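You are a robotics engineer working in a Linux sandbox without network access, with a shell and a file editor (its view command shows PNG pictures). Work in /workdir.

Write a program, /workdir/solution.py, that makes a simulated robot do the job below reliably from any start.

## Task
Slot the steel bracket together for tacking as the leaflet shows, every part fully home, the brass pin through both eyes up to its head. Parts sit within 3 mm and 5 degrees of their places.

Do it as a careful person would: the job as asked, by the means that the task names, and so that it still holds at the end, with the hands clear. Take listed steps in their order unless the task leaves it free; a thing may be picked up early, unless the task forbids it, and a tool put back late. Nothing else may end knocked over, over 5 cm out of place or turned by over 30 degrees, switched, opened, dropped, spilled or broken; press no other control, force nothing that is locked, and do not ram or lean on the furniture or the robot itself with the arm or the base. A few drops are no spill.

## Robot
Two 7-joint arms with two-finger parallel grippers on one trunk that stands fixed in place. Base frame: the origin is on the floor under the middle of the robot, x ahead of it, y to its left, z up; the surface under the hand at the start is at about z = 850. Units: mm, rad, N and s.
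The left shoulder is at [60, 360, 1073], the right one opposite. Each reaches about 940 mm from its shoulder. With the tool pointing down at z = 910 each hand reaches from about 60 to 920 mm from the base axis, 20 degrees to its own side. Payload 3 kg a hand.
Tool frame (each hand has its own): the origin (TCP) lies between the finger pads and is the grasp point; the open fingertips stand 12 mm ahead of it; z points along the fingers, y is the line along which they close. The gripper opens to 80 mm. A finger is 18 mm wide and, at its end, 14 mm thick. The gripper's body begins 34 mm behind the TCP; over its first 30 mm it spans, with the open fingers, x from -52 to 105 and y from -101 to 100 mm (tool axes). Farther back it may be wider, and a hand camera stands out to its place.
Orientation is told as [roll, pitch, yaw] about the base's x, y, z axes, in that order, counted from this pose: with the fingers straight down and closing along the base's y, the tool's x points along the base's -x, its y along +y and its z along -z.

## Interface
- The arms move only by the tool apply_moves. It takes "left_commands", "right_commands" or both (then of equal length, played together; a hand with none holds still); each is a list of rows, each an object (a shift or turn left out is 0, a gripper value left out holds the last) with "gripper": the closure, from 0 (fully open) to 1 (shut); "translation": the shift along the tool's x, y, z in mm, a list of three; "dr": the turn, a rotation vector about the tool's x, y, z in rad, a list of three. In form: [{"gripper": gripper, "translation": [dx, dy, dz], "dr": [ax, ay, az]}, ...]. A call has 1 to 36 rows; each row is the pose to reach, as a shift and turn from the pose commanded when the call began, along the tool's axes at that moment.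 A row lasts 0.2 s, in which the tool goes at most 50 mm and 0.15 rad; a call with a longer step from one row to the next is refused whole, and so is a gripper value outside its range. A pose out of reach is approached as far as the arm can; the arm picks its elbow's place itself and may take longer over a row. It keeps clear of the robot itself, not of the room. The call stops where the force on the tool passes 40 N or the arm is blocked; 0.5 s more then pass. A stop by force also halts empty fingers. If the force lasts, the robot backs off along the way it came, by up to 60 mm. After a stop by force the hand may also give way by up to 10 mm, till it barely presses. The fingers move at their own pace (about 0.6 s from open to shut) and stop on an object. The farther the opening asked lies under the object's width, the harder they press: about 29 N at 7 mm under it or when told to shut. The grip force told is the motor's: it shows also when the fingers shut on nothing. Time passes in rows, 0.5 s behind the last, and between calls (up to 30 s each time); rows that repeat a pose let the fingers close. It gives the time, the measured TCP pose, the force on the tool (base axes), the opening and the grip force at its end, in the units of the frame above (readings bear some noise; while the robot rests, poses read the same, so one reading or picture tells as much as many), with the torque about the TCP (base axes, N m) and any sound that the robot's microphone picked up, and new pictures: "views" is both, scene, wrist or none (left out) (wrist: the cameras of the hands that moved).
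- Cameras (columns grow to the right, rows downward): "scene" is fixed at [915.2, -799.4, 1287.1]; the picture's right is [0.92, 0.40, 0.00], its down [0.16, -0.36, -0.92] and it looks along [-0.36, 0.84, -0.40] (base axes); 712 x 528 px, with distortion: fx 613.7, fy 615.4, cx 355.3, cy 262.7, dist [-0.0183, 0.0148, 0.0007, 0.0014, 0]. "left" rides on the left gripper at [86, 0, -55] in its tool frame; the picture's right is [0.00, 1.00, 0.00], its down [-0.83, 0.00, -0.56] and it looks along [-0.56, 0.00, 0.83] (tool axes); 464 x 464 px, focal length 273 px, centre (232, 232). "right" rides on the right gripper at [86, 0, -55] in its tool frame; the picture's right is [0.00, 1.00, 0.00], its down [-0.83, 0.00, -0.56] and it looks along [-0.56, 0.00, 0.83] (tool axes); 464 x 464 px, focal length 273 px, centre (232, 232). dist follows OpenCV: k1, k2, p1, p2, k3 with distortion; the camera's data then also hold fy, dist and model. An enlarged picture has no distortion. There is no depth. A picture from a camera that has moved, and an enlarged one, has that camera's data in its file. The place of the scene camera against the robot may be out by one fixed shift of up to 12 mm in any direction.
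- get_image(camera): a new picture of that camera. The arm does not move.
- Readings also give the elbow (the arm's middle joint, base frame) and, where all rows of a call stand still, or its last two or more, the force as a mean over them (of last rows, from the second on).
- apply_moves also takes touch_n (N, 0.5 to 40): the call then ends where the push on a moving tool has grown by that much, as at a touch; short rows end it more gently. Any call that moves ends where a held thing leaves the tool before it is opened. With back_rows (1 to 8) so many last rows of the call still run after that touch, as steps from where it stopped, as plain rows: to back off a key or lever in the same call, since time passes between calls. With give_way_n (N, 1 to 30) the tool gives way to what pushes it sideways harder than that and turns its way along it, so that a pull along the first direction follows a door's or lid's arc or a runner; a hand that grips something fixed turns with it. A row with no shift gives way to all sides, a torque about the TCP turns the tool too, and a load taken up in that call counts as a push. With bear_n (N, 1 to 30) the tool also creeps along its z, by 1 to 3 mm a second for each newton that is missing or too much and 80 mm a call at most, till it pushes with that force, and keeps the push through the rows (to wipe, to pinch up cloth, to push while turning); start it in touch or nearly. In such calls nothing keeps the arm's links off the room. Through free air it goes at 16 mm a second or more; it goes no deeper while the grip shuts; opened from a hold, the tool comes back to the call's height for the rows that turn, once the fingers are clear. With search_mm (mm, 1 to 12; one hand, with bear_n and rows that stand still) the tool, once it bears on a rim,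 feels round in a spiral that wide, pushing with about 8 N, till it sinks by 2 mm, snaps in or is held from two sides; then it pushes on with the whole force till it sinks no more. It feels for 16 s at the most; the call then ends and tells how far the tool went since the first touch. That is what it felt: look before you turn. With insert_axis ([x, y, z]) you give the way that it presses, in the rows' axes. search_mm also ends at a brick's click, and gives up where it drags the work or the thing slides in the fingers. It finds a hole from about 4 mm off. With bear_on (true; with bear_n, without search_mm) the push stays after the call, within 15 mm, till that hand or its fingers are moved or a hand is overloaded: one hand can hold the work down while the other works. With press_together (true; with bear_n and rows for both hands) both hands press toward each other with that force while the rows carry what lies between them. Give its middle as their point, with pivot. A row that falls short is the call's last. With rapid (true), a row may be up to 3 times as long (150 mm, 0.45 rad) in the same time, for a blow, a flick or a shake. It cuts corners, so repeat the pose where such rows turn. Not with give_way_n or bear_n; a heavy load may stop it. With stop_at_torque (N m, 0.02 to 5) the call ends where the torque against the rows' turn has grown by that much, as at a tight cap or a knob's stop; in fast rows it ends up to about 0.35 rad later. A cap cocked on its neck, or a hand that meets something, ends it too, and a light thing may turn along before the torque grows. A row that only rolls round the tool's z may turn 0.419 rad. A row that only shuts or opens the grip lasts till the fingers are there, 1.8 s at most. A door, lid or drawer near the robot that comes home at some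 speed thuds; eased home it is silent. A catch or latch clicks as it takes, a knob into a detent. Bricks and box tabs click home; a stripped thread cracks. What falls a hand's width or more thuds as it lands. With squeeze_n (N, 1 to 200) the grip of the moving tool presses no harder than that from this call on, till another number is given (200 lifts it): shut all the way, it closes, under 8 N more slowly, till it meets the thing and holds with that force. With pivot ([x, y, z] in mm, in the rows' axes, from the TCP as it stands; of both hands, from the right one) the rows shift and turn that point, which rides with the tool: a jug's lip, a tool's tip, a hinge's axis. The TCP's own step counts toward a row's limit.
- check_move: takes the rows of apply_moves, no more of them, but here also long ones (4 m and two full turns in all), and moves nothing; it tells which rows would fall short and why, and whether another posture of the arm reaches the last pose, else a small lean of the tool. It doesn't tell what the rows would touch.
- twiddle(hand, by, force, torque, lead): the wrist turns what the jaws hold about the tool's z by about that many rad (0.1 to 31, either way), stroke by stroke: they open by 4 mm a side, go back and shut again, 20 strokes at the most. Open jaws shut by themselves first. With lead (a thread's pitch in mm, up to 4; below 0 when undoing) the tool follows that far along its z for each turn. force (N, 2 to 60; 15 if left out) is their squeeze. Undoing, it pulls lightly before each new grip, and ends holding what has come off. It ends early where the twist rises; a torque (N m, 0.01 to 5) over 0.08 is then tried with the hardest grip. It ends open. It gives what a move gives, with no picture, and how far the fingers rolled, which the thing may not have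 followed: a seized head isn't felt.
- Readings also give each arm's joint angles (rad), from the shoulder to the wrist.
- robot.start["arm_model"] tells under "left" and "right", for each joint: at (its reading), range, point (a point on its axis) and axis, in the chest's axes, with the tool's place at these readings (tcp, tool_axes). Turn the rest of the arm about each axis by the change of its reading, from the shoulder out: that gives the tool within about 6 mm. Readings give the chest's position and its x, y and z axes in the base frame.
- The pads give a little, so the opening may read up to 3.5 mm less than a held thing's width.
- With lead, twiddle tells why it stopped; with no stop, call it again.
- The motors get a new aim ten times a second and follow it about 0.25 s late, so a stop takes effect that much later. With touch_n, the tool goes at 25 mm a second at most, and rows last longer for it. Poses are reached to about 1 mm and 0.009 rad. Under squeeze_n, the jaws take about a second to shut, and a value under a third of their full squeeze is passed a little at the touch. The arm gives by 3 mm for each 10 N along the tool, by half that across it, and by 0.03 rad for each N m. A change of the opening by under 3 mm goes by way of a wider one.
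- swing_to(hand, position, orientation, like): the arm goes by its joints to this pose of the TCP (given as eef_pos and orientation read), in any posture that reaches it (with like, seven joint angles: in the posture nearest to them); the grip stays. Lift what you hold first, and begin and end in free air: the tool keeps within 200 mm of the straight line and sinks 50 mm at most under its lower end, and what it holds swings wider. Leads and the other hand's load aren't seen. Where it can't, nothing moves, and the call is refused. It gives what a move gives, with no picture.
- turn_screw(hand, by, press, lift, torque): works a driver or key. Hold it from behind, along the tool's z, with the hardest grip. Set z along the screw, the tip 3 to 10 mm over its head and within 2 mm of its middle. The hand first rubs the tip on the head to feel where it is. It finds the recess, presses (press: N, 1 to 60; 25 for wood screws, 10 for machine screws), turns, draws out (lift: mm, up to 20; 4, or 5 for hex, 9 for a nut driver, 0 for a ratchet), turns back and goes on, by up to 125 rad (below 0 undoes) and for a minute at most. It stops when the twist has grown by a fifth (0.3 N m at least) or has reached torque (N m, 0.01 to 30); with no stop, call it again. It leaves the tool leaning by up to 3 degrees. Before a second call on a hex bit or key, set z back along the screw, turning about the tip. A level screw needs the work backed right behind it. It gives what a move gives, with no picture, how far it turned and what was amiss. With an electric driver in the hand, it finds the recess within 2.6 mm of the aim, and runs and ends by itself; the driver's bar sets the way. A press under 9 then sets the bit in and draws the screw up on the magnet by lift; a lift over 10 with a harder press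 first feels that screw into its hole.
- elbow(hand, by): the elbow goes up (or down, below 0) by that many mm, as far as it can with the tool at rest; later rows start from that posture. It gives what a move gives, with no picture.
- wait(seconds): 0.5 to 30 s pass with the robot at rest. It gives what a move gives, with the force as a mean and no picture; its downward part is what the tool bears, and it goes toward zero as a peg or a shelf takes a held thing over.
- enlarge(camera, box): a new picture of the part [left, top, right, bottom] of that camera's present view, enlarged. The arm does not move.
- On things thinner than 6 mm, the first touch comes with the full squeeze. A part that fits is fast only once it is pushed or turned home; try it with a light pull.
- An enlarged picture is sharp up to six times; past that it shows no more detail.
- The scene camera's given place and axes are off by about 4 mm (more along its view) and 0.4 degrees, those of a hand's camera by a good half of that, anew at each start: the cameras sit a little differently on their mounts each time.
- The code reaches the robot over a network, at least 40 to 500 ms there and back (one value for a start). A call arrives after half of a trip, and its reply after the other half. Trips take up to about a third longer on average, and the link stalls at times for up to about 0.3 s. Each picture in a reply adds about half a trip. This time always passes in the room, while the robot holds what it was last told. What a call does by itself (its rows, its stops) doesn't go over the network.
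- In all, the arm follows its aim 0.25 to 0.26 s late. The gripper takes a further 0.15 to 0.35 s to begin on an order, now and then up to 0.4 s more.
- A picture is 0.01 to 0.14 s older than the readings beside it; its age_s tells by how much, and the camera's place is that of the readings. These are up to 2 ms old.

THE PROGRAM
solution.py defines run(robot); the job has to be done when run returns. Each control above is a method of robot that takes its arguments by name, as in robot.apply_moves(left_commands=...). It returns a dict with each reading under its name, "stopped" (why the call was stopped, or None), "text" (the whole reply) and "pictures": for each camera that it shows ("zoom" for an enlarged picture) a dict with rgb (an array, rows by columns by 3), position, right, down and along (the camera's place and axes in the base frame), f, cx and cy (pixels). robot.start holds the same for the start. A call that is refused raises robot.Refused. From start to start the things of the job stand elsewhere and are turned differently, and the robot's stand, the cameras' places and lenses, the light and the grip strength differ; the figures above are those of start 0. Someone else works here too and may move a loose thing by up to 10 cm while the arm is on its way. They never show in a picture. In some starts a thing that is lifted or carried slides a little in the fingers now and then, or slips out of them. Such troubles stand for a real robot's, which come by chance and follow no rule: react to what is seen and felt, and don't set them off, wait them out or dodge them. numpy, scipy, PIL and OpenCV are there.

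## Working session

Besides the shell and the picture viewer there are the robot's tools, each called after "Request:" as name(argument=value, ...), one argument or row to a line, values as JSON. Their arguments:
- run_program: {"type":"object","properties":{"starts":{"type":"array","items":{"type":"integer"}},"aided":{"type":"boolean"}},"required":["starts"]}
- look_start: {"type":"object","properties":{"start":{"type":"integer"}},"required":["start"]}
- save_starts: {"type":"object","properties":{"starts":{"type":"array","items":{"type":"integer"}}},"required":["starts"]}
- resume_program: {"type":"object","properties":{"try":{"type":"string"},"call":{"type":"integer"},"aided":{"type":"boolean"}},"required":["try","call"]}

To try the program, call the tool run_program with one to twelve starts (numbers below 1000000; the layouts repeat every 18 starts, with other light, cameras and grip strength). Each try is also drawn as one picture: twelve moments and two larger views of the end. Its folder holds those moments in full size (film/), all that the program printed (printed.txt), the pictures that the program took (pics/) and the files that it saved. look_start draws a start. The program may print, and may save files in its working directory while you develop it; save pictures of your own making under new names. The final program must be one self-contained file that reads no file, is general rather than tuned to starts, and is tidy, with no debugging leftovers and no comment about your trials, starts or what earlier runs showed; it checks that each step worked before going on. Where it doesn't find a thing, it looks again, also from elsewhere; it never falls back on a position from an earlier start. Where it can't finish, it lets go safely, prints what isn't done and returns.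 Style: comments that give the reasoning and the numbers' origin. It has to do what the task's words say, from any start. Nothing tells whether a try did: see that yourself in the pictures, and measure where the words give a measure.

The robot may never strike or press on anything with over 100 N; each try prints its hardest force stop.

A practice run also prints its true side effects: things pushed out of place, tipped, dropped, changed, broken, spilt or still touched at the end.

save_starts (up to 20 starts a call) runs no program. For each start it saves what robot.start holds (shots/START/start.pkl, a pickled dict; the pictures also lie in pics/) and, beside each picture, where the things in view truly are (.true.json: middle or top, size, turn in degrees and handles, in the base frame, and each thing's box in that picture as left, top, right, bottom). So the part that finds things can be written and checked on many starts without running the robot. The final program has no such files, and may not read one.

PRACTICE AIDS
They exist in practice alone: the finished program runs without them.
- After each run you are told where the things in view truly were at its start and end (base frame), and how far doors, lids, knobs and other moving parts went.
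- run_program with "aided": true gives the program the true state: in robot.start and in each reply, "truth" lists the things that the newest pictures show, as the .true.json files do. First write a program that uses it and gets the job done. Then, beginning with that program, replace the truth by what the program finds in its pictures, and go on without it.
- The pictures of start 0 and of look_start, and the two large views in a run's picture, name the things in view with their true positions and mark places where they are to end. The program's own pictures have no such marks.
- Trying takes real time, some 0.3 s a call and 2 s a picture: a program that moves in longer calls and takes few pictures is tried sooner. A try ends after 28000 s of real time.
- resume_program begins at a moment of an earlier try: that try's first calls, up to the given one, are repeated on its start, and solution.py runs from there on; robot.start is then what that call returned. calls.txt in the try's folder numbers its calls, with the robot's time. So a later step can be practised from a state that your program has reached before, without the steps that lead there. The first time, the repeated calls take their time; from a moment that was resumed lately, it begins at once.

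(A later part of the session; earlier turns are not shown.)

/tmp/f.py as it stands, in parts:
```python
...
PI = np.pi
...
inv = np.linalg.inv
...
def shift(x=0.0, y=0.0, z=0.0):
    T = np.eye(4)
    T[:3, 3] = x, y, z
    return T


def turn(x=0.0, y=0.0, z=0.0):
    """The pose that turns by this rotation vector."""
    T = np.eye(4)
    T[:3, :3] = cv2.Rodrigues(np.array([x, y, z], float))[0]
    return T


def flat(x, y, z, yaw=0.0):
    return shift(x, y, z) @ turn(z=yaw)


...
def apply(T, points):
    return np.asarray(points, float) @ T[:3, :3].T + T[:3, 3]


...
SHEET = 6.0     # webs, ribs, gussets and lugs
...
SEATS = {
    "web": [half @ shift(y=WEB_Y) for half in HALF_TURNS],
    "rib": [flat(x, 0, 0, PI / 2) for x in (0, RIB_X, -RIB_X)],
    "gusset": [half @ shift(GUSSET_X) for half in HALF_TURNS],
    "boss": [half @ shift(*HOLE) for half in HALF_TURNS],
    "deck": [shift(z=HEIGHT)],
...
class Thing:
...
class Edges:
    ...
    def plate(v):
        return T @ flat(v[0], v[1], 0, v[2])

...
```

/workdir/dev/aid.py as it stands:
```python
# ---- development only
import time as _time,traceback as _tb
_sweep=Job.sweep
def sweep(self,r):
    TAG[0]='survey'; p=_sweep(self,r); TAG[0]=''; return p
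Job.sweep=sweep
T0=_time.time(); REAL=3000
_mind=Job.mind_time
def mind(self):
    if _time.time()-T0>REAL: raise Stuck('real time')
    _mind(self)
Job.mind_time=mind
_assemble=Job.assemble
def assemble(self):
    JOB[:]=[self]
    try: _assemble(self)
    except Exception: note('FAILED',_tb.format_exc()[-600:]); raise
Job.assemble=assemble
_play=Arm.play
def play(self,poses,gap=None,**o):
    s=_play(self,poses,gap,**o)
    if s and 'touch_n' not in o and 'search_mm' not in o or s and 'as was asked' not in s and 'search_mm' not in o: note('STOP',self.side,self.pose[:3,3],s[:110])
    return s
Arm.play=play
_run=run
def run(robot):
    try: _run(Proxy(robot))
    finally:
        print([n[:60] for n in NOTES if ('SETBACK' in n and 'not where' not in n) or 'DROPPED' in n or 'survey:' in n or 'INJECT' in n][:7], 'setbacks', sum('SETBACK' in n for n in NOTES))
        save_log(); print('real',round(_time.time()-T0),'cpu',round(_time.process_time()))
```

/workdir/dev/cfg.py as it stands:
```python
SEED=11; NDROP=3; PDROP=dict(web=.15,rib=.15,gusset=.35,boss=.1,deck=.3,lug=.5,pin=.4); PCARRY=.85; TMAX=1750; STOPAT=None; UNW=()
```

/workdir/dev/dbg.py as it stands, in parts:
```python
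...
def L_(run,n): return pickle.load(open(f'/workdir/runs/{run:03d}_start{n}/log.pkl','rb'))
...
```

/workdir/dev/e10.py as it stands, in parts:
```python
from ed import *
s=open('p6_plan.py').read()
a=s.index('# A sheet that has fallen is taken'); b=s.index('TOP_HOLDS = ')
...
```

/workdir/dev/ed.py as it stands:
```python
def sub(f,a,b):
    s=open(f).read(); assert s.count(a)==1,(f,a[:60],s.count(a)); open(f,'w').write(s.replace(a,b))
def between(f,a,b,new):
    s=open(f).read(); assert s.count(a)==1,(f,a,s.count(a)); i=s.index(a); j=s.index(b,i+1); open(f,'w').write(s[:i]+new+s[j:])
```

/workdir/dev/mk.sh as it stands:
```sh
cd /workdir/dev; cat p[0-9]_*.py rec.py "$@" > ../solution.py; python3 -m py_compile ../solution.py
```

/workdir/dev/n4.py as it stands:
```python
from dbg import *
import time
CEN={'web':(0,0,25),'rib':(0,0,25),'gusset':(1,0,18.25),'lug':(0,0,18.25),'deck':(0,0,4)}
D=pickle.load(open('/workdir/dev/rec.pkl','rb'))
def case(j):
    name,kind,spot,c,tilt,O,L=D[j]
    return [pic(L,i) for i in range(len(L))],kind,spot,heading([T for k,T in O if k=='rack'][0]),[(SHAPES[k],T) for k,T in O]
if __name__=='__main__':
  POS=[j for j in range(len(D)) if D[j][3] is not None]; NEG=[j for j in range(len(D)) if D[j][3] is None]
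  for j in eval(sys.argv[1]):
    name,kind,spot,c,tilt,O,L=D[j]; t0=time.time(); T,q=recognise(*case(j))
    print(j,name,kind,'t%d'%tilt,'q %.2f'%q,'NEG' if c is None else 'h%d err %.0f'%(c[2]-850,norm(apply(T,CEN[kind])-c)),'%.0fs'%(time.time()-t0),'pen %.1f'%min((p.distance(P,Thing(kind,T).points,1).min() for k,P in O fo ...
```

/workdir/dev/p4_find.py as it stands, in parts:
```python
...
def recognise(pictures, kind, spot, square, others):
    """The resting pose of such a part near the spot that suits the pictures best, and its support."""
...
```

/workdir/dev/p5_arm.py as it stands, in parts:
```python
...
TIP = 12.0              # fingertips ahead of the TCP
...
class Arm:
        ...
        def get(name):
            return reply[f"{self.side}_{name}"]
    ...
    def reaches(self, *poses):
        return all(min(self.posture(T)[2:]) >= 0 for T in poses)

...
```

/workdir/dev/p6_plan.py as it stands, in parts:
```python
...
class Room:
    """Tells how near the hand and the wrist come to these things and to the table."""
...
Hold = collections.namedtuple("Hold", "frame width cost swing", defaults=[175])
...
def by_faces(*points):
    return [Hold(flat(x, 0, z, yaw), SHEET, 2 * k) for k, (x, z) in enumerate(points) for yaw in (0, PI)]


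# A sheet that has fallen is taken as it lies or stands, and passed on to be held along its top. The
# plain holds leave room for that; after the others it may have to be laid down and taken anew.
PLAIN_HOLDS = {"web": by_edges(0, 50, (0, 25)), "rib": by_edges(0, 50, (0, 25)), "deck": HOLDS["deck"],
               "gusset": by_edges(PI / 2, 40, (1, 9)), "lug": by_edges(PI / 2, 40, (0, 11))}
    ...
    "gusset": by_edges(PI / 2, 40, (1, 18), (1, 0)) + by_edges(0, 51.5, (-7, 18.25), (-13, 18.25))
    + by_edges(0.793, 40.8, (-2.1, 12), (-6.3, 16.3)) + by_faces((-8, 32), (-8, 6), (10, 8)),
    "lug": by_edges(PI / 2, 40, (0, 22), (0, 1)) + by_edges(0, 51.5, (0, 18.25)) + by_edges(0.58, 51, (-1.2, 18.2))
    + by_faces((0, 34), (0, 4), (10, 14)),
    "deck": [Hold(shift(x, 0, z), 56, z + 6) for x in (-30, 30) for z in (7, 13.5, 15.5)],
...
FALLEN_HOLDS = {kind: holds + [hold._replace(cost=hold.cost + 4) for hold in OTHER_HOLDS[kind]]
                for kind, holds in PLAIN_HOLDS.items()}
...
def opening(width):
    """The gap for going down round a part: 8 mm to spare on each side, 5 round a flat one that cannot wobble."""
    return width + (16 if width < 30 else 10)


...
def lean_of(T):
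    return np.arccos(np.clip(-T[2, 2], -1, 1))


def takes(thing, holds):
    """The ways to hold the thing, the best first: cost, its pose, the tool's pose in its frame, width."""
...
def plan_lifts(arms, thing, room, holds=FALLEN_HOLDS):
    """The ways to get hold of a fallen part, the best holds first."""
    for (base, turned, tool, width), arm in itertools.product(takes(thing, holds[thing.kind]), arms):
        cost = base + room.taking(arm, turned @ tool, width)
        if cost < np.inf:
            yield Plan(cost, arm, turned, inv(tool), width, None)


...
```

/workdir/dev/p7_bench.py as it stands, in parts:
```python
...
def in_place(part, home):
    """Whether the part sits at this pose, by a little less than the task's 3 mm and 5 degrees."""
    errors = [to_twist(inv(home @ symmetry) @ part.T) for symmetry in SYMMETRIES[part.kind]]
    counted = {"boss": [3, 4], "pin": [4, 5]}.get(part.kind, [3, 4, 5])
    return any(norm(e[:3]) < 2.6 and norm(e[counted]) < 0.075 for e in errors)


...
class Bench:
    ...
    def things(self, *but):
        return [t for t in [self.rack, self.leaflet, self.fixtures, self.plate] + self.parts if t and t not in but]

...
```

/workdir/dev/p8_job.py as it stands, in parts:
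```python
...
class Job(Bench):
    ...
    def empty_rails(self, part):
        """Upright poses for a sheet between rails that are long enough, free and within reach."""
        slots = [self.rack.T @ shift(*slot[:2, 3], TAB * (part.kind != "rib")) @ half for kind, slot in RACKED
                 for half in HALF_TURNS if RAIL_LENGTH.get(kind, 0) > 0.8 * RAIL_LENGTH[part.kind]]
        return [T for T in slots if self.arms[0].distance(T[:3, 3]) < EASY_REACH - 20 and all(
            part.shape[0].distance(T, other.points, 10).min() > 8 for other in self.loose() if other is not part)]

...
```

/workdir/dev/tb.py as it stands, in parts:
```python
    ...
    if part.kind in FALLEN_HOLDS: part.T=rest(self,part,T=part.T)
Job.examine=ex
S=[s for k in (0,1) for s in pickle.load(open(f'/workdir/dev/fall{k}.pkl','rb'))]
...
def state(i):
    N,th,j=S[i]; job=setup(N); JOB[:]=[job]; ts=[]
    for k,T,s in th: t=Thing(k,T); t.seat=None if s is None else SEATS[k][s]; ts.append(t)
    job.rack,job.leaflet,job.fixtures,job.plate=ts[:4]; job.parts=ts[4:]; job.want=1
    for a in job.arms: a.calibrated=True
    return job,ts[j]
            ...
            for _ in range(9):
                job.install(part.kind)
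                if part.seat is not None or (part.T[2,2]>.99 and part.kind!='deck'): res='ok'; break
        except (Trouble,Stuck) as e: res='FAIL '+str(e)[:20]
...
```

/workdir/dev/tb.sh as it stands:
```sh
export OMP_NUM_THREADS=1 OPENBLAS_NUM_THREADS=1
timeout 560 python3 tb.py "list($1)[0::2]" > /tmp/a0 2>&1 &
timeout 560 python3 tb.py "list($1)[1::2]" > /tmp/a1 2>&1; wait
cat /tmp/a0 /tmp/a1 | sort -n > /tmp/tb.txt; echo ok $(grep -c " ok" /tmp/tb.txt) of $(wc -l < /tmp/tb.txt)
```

```bash
cd /workdir/dev; cat > n8.py <<'EOF'
from n4 import *
out=[]
for s,i,j,kind in((139,62,None,'boss'),(2,149,None,'pin'),(11,103,24,'gusset'),(8,154,61,'lug'),(145,121,28,'lug'),(6,103,50,'rib')):
    L=L_(30,s); th=[(k,T) for k,T,_ in L[i]['things']]; del L
    if j is not None:
        O=D[j][5]; th=O[:2]+[th[2]]+O[2:]+[(kind,recognise(*case(j))[0])]
    idx=max(n for n,(k,T) in enumerate(th) if k==kind); plate=th[3][1]
    def seat(k,T): return next((n for n,S in enumerate(SEATS.get(k,[])) if in_place(Thing(k,T),plate@S)),None)
    out.append((s%18,[(k,T,seat(k,T)) for k,T in th],idx)); print(s,[k[0]+str(seat(k,T))[0] for k,T in th])
pickle.dump(out,open('fallreal.pkl','wb'))
EOF
python3 n8.py; sed -i "s/job.install(part.kind)/job.install(job.to_do()[0])/; s/(part.T\[2,2\]>.99 and part.kind!='deck')/(part.T[2,2]>.99 and part.kind not in('deck','pin'))/" tb.py; grep -q nudge tb.py || sed -i "s/^Job.examine=ex/Job.examine=ex; Job.nudge_pin=lambda s,a,p,seat:s.plate.T@seat/" tb.py; CPU=100 sh tb.sh "range(120,126)"; cat /tmp/tb.txt
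```

```text
139 ['rN', 'lN', 'fN', 'pN', 'wN', 'wN', 'rN', 'rN', 'rN', 'gN', 'gN', 'lN', 'lN', 'dN', 'pN', 'bN', 'bN']
2 ['rN', 'lN', 'fN', 'pN', 'w0', 'w1', 'r1', 'r2', 'r0', 'g0', 'g1', 'l0', 'l1', 'd0', 'pN', 'b0', 'b1']
11 ['rN', 'lN', 'fN', 'pN', 'w0', 'w1', 'r1', 'r0', 'r2', 'gN', 'lN', 'lN', 'dN', 'pN', 'bN', 'bN', 'gN']
8 ['rN', 'lN', 'fN', 'pN', 'w0', 'w1', 'r1', 'r0', 'r2', 'g0', 'l0', 'd0', 'pN', 'b1', 'b0', 'g1', 'lN']
145 ['rN', 'lN', 'fN', 'pN', 'w0', 'w1', 'r0', 'r2', 'r1', 'g0', 'g1', 'lN', 'd0', 'pN', 'b1', 'b0', 'lN']
6 ['rN', 'lN', 'fN', 'pN', 'w1', 'w0', 'r0', 'rN', 'gN', 'gN', 'lN', 'lN', 'dN', 'pN', 'bN', 'bN', 'rN']
ok 4 of 6
120 boss z11 t75 btttttiiiiiiiib ok 18s
121 pin z21 t85 i ok 13s
122 gusset z67 t82  FAIL no hand gets at a fa 1s
123 lug z28 t90  FAIL no hand gets at a fa 2s
124 lug z19 t43 S ok 3s
125 rib z11 t9 S ok 1s
```

```bash
cd /workdir/dev; cat > k9.py <<'EOF'
from tb import *
job,part=state(int(sys.argv[1])); room=Room(job.things(part)); print(apply(inv(job.plate.T),part.middle),(inv(job.plate.T)@part.T)[:3,:3].T,len(job.empty_rails(part)))
L=list(plan_lifts(job.arms,part,room)); print(len(L),[(p.arm.side,round(p.cost),p.width) for p in L][:10]); R=[]
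for base,turned,tool,w in takes(part,FALLEN_HOLDS[part.kind]):
    T=turned@tool
    for a in job.arms:
        if a.reaches(T): R.append((round(room(a,T,opening(w)),1),round(room(a,T,w+8),1),round(base),w,'lean %.1f'%lean_of(T),tool[:3,3].round().tolist(),a.side,[t.kind for t in job.things(part) if Room([t],False)(a,T,opening(w))<1]))
for r in sorted(R)[::-1][:5]: print(*r)
EOF
python3 k9.py 122; python3 k9.py 123; grep -n '"gusset"\|"lug"\|"rib"' p2_models.py | head -8
```

```text
[-22.099   5.348  59.165] [[-0.78  -0.404  0.478]
 [ 0.382 -0.912 -0.148]
 [ 0.496  0.068  0.866]] 8
0 []
-0.7 -1.1 9 6.0 lean 0.4 [-8.0, 0.0, 32.0] right ['web', 'rib']
-0.7 -1.1 9 6.0 lean 0.4 [-8.0, 0.0, 32.0] left ['web', 'rib']
-0.7 -1.1 9 6.0 lean 0.4 [-8.0, 0.0, 32.0] left ['web', 'rib']
-0.7 -1.2 8 6.0 lean 0.3 [-8.0, 0.0, 32.0] right ['web', 'rib']
-0.7 -1.2 8 6.0 lean 0.3 [-8.0, 0.0, 32.0] left ['web', 'rib']
[55.083 46.66  19.705] [[-0.008  0.007 -1.   ]
 [ 1.    -0.013 -0.008]
 [-0.013 -1.    -0.007]] 18
0 []
-1.3 -1.0 9 6.0 lean 0.2 [0.0, 0.0, 4.0] right ['boss']
-1.3 -1.0 9 6.0 lean 0.2 [0.0, 0.0, 4.0] right ['boss']
-1.8 -1.4 7 6.0 lean 0.1 [0.0, 0.0, 4.0] right ['rib', 'boss']
-1.8 -1.4 7 6.0 lean 0.1 [0.0, 0.0, 4.0] right ['rib', 'boss']
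-1.8 -1.4 7 6.0 lean 0.1 [0.0, 0.0, 4.0] right ['rib', 'boss']
47:    "rib": sheet(mirrored(notch(WEB_Y, 0, 1) + [(52, 0), (52, 10), (28, HEIGHT)])),
49:    "gusset": sheet([(-19, 0)] + tab(0, 22, 0, -1) + [(21, 0), (21, 17.6), (-5, 44), (-19, 44)]),
50:    "lug": sheet([(-20, 0)] + tab(0, 20, 0, -1) + [(20, 0)] + LUG_TOP, [circle(13, 0, EYE)]),
69:    + [("rib", shift(LONG_X, FIRST_Y + PITCH * i, 0)) for i in (2, 3, 4)]
70:    + [("gusset", shift(SHORT_X, FIRST_Y + PITCH * i, TAB)) for i in (0, 1)]
71:    + [("lug", shift(SHORT_X, FIRST_Y + PITCH * i, TAB)) for i in (2, 3)]
73:RAIL_LENGTH = {"web": 100, "rib": 90, "gusset": 36, "lug": 36}
97:    "rib": [flat(x, 0, 0, PI / 2) for x in (0, RIB_X, -RIB_X)],
```

```bash
cd /workdir/dev; cat > /tmp/e.py <<'EOF'
from ed import sub
sub('p6_plan.py','''

# A sheet that has fallen is taken''','''

def by_rim(kind):
    """Holds on the faces all round a small sheet, the fingertips so far over its rim, for one that is wedged."""
    rim, holds = Thing(kind, np.eye(4)).edges * [1, 0, 1], []
    for k, depth, flip in itertools.product(range(16), (14, 9), (0, PI)):
        R = turn(y=k * PI / 8)
        outmost = rim[rim @ R[:3, 2] > (rim @ R[:3, 2]).max() - 0.5].mean(0)
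        holds.append(Hold(shift(*outmost) @ R @ flat(0, 0, TIP - depth, flip), SHEET, 60 - 2 * depth, 10))
    return holds


# A sheet that has fallen is taken''')
sub('p6_plan.py','''by_faces((-8, 32), (-8, 6), (10, 8)),''','''by_faces((-8, 32), (-8, 6), (10, 8)) + by_rim("gusset"),''')
sub('p6_plan.py','''by_faces((0, 34), (0, 4), (10, 14)),''','''by_faces((0, 34), (0, 4), (10, 14)) + by_rim("lug"),''')
EOF
PYTHONPATH=. python3 /tmp/e.py; CPU=100 sh tb.sh "[122,123,124,38,58,75]"; cat /tmp/tb.txt; cd ../runs; grep -h "STAND UP\|PUSH\|LAYOUT\|handed\|pushed\|touched on" 030_*/notes.txt | cut -c1-110 | head -60
```

```text
ok 6 of 6
38 lug z3 t0 iS ok 12s
58 lug z17 t27 iLS ok 16s
75 gusset z3 t0 PiS ok 2s
122 gusset z67 t82 S ok 0s
123 lug z28 t90 S ok 1s
124 lug z19 t43 S ok 2s
[83] STAND UP rib [('right', 14, 50), ('left', 14, 6.0)]
[86] handed over 5.80 [0.5 0.3 0.060]
[111] LAYOUT lug left 71.92 40 [470.0 -260.0 850.0]
[126] STAND UP lug [('right', 15, 40), ('left', 14, 6.0)]
[129] handed over 6.00 [0.1 0.2 0.050]
[84] LAYOUT gusset right 15.82 40 [450.0 -270.0 850.0]
[87] STAND UP gusset [('left', 15, 40), ('right', 2, 6.0)]
[90] handed over 5.70 [0.000 0.000 -0.2]
[131] STAND UP lug [('right', 8, 6.0), ('left', 3, 6.0)]
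[134] handed over 5.70 [-0.3 0.010 0.050]
[72] STAND UP gusset [('right', 7, 6.0), ('left', 19, 6.0)]
[75] handed over 5.70 [0.1 0.1 -0.090]
[36] STAND UP web [('right', 20, 65), ('left', 3, 6.0)]
[44] handed over 5.80 [0.010 0.1 0.000]
[85] STAND UP gusset [('right', 22, 40), ('left', 15, 6.0)]
[88] handed over 5.60 [0.020 0.8 0.030]
[55] STAND UP web [('right', 17, 50), ('left', 8, 6.0)]
[58] handed over 6.10 [-0.6 -0.3 0.3]
[51] PUSH rib right [9.9 -9.9 0.000] 0.00
[51] pushed 0.99 [-0.5 0.2 -0.3]
[54] STAND UP rib [('right', 13, 6.0)]
[81] STAND UP gusset [('right', 28, 40), ('left', 11, 6.0)]
[89] handed over 5.70 [-0.1 0.010 -0.2]
```

```bash
cd /workdir/dev; echo "SEED=23; NDROP=3; PDROP=dict(web=.1,rib=.1,gusset=.3,boss=.3,deck=.3,lug=.5,pin=.6); PCARRY=.9; TMAX=1750; STOPAT=None; UNW=(); REAL=2750" > cfg.py; sh mk.sh aid.py inj.py cfg.py; mkdir -p bak31; cp p?_*.py bak31/; OMP_NUM_THREADS=1 timeout 200 python3 mock.py "[13]" | cut -c1-200; python3 final.py /tmp/f.py
```

```text
13 13 tows 5 parks 2 left 7 maxcost 29 plate [ 467. -209.] 482s room 99 reach 0 cpu 28 
2472 lines; longest 119
```

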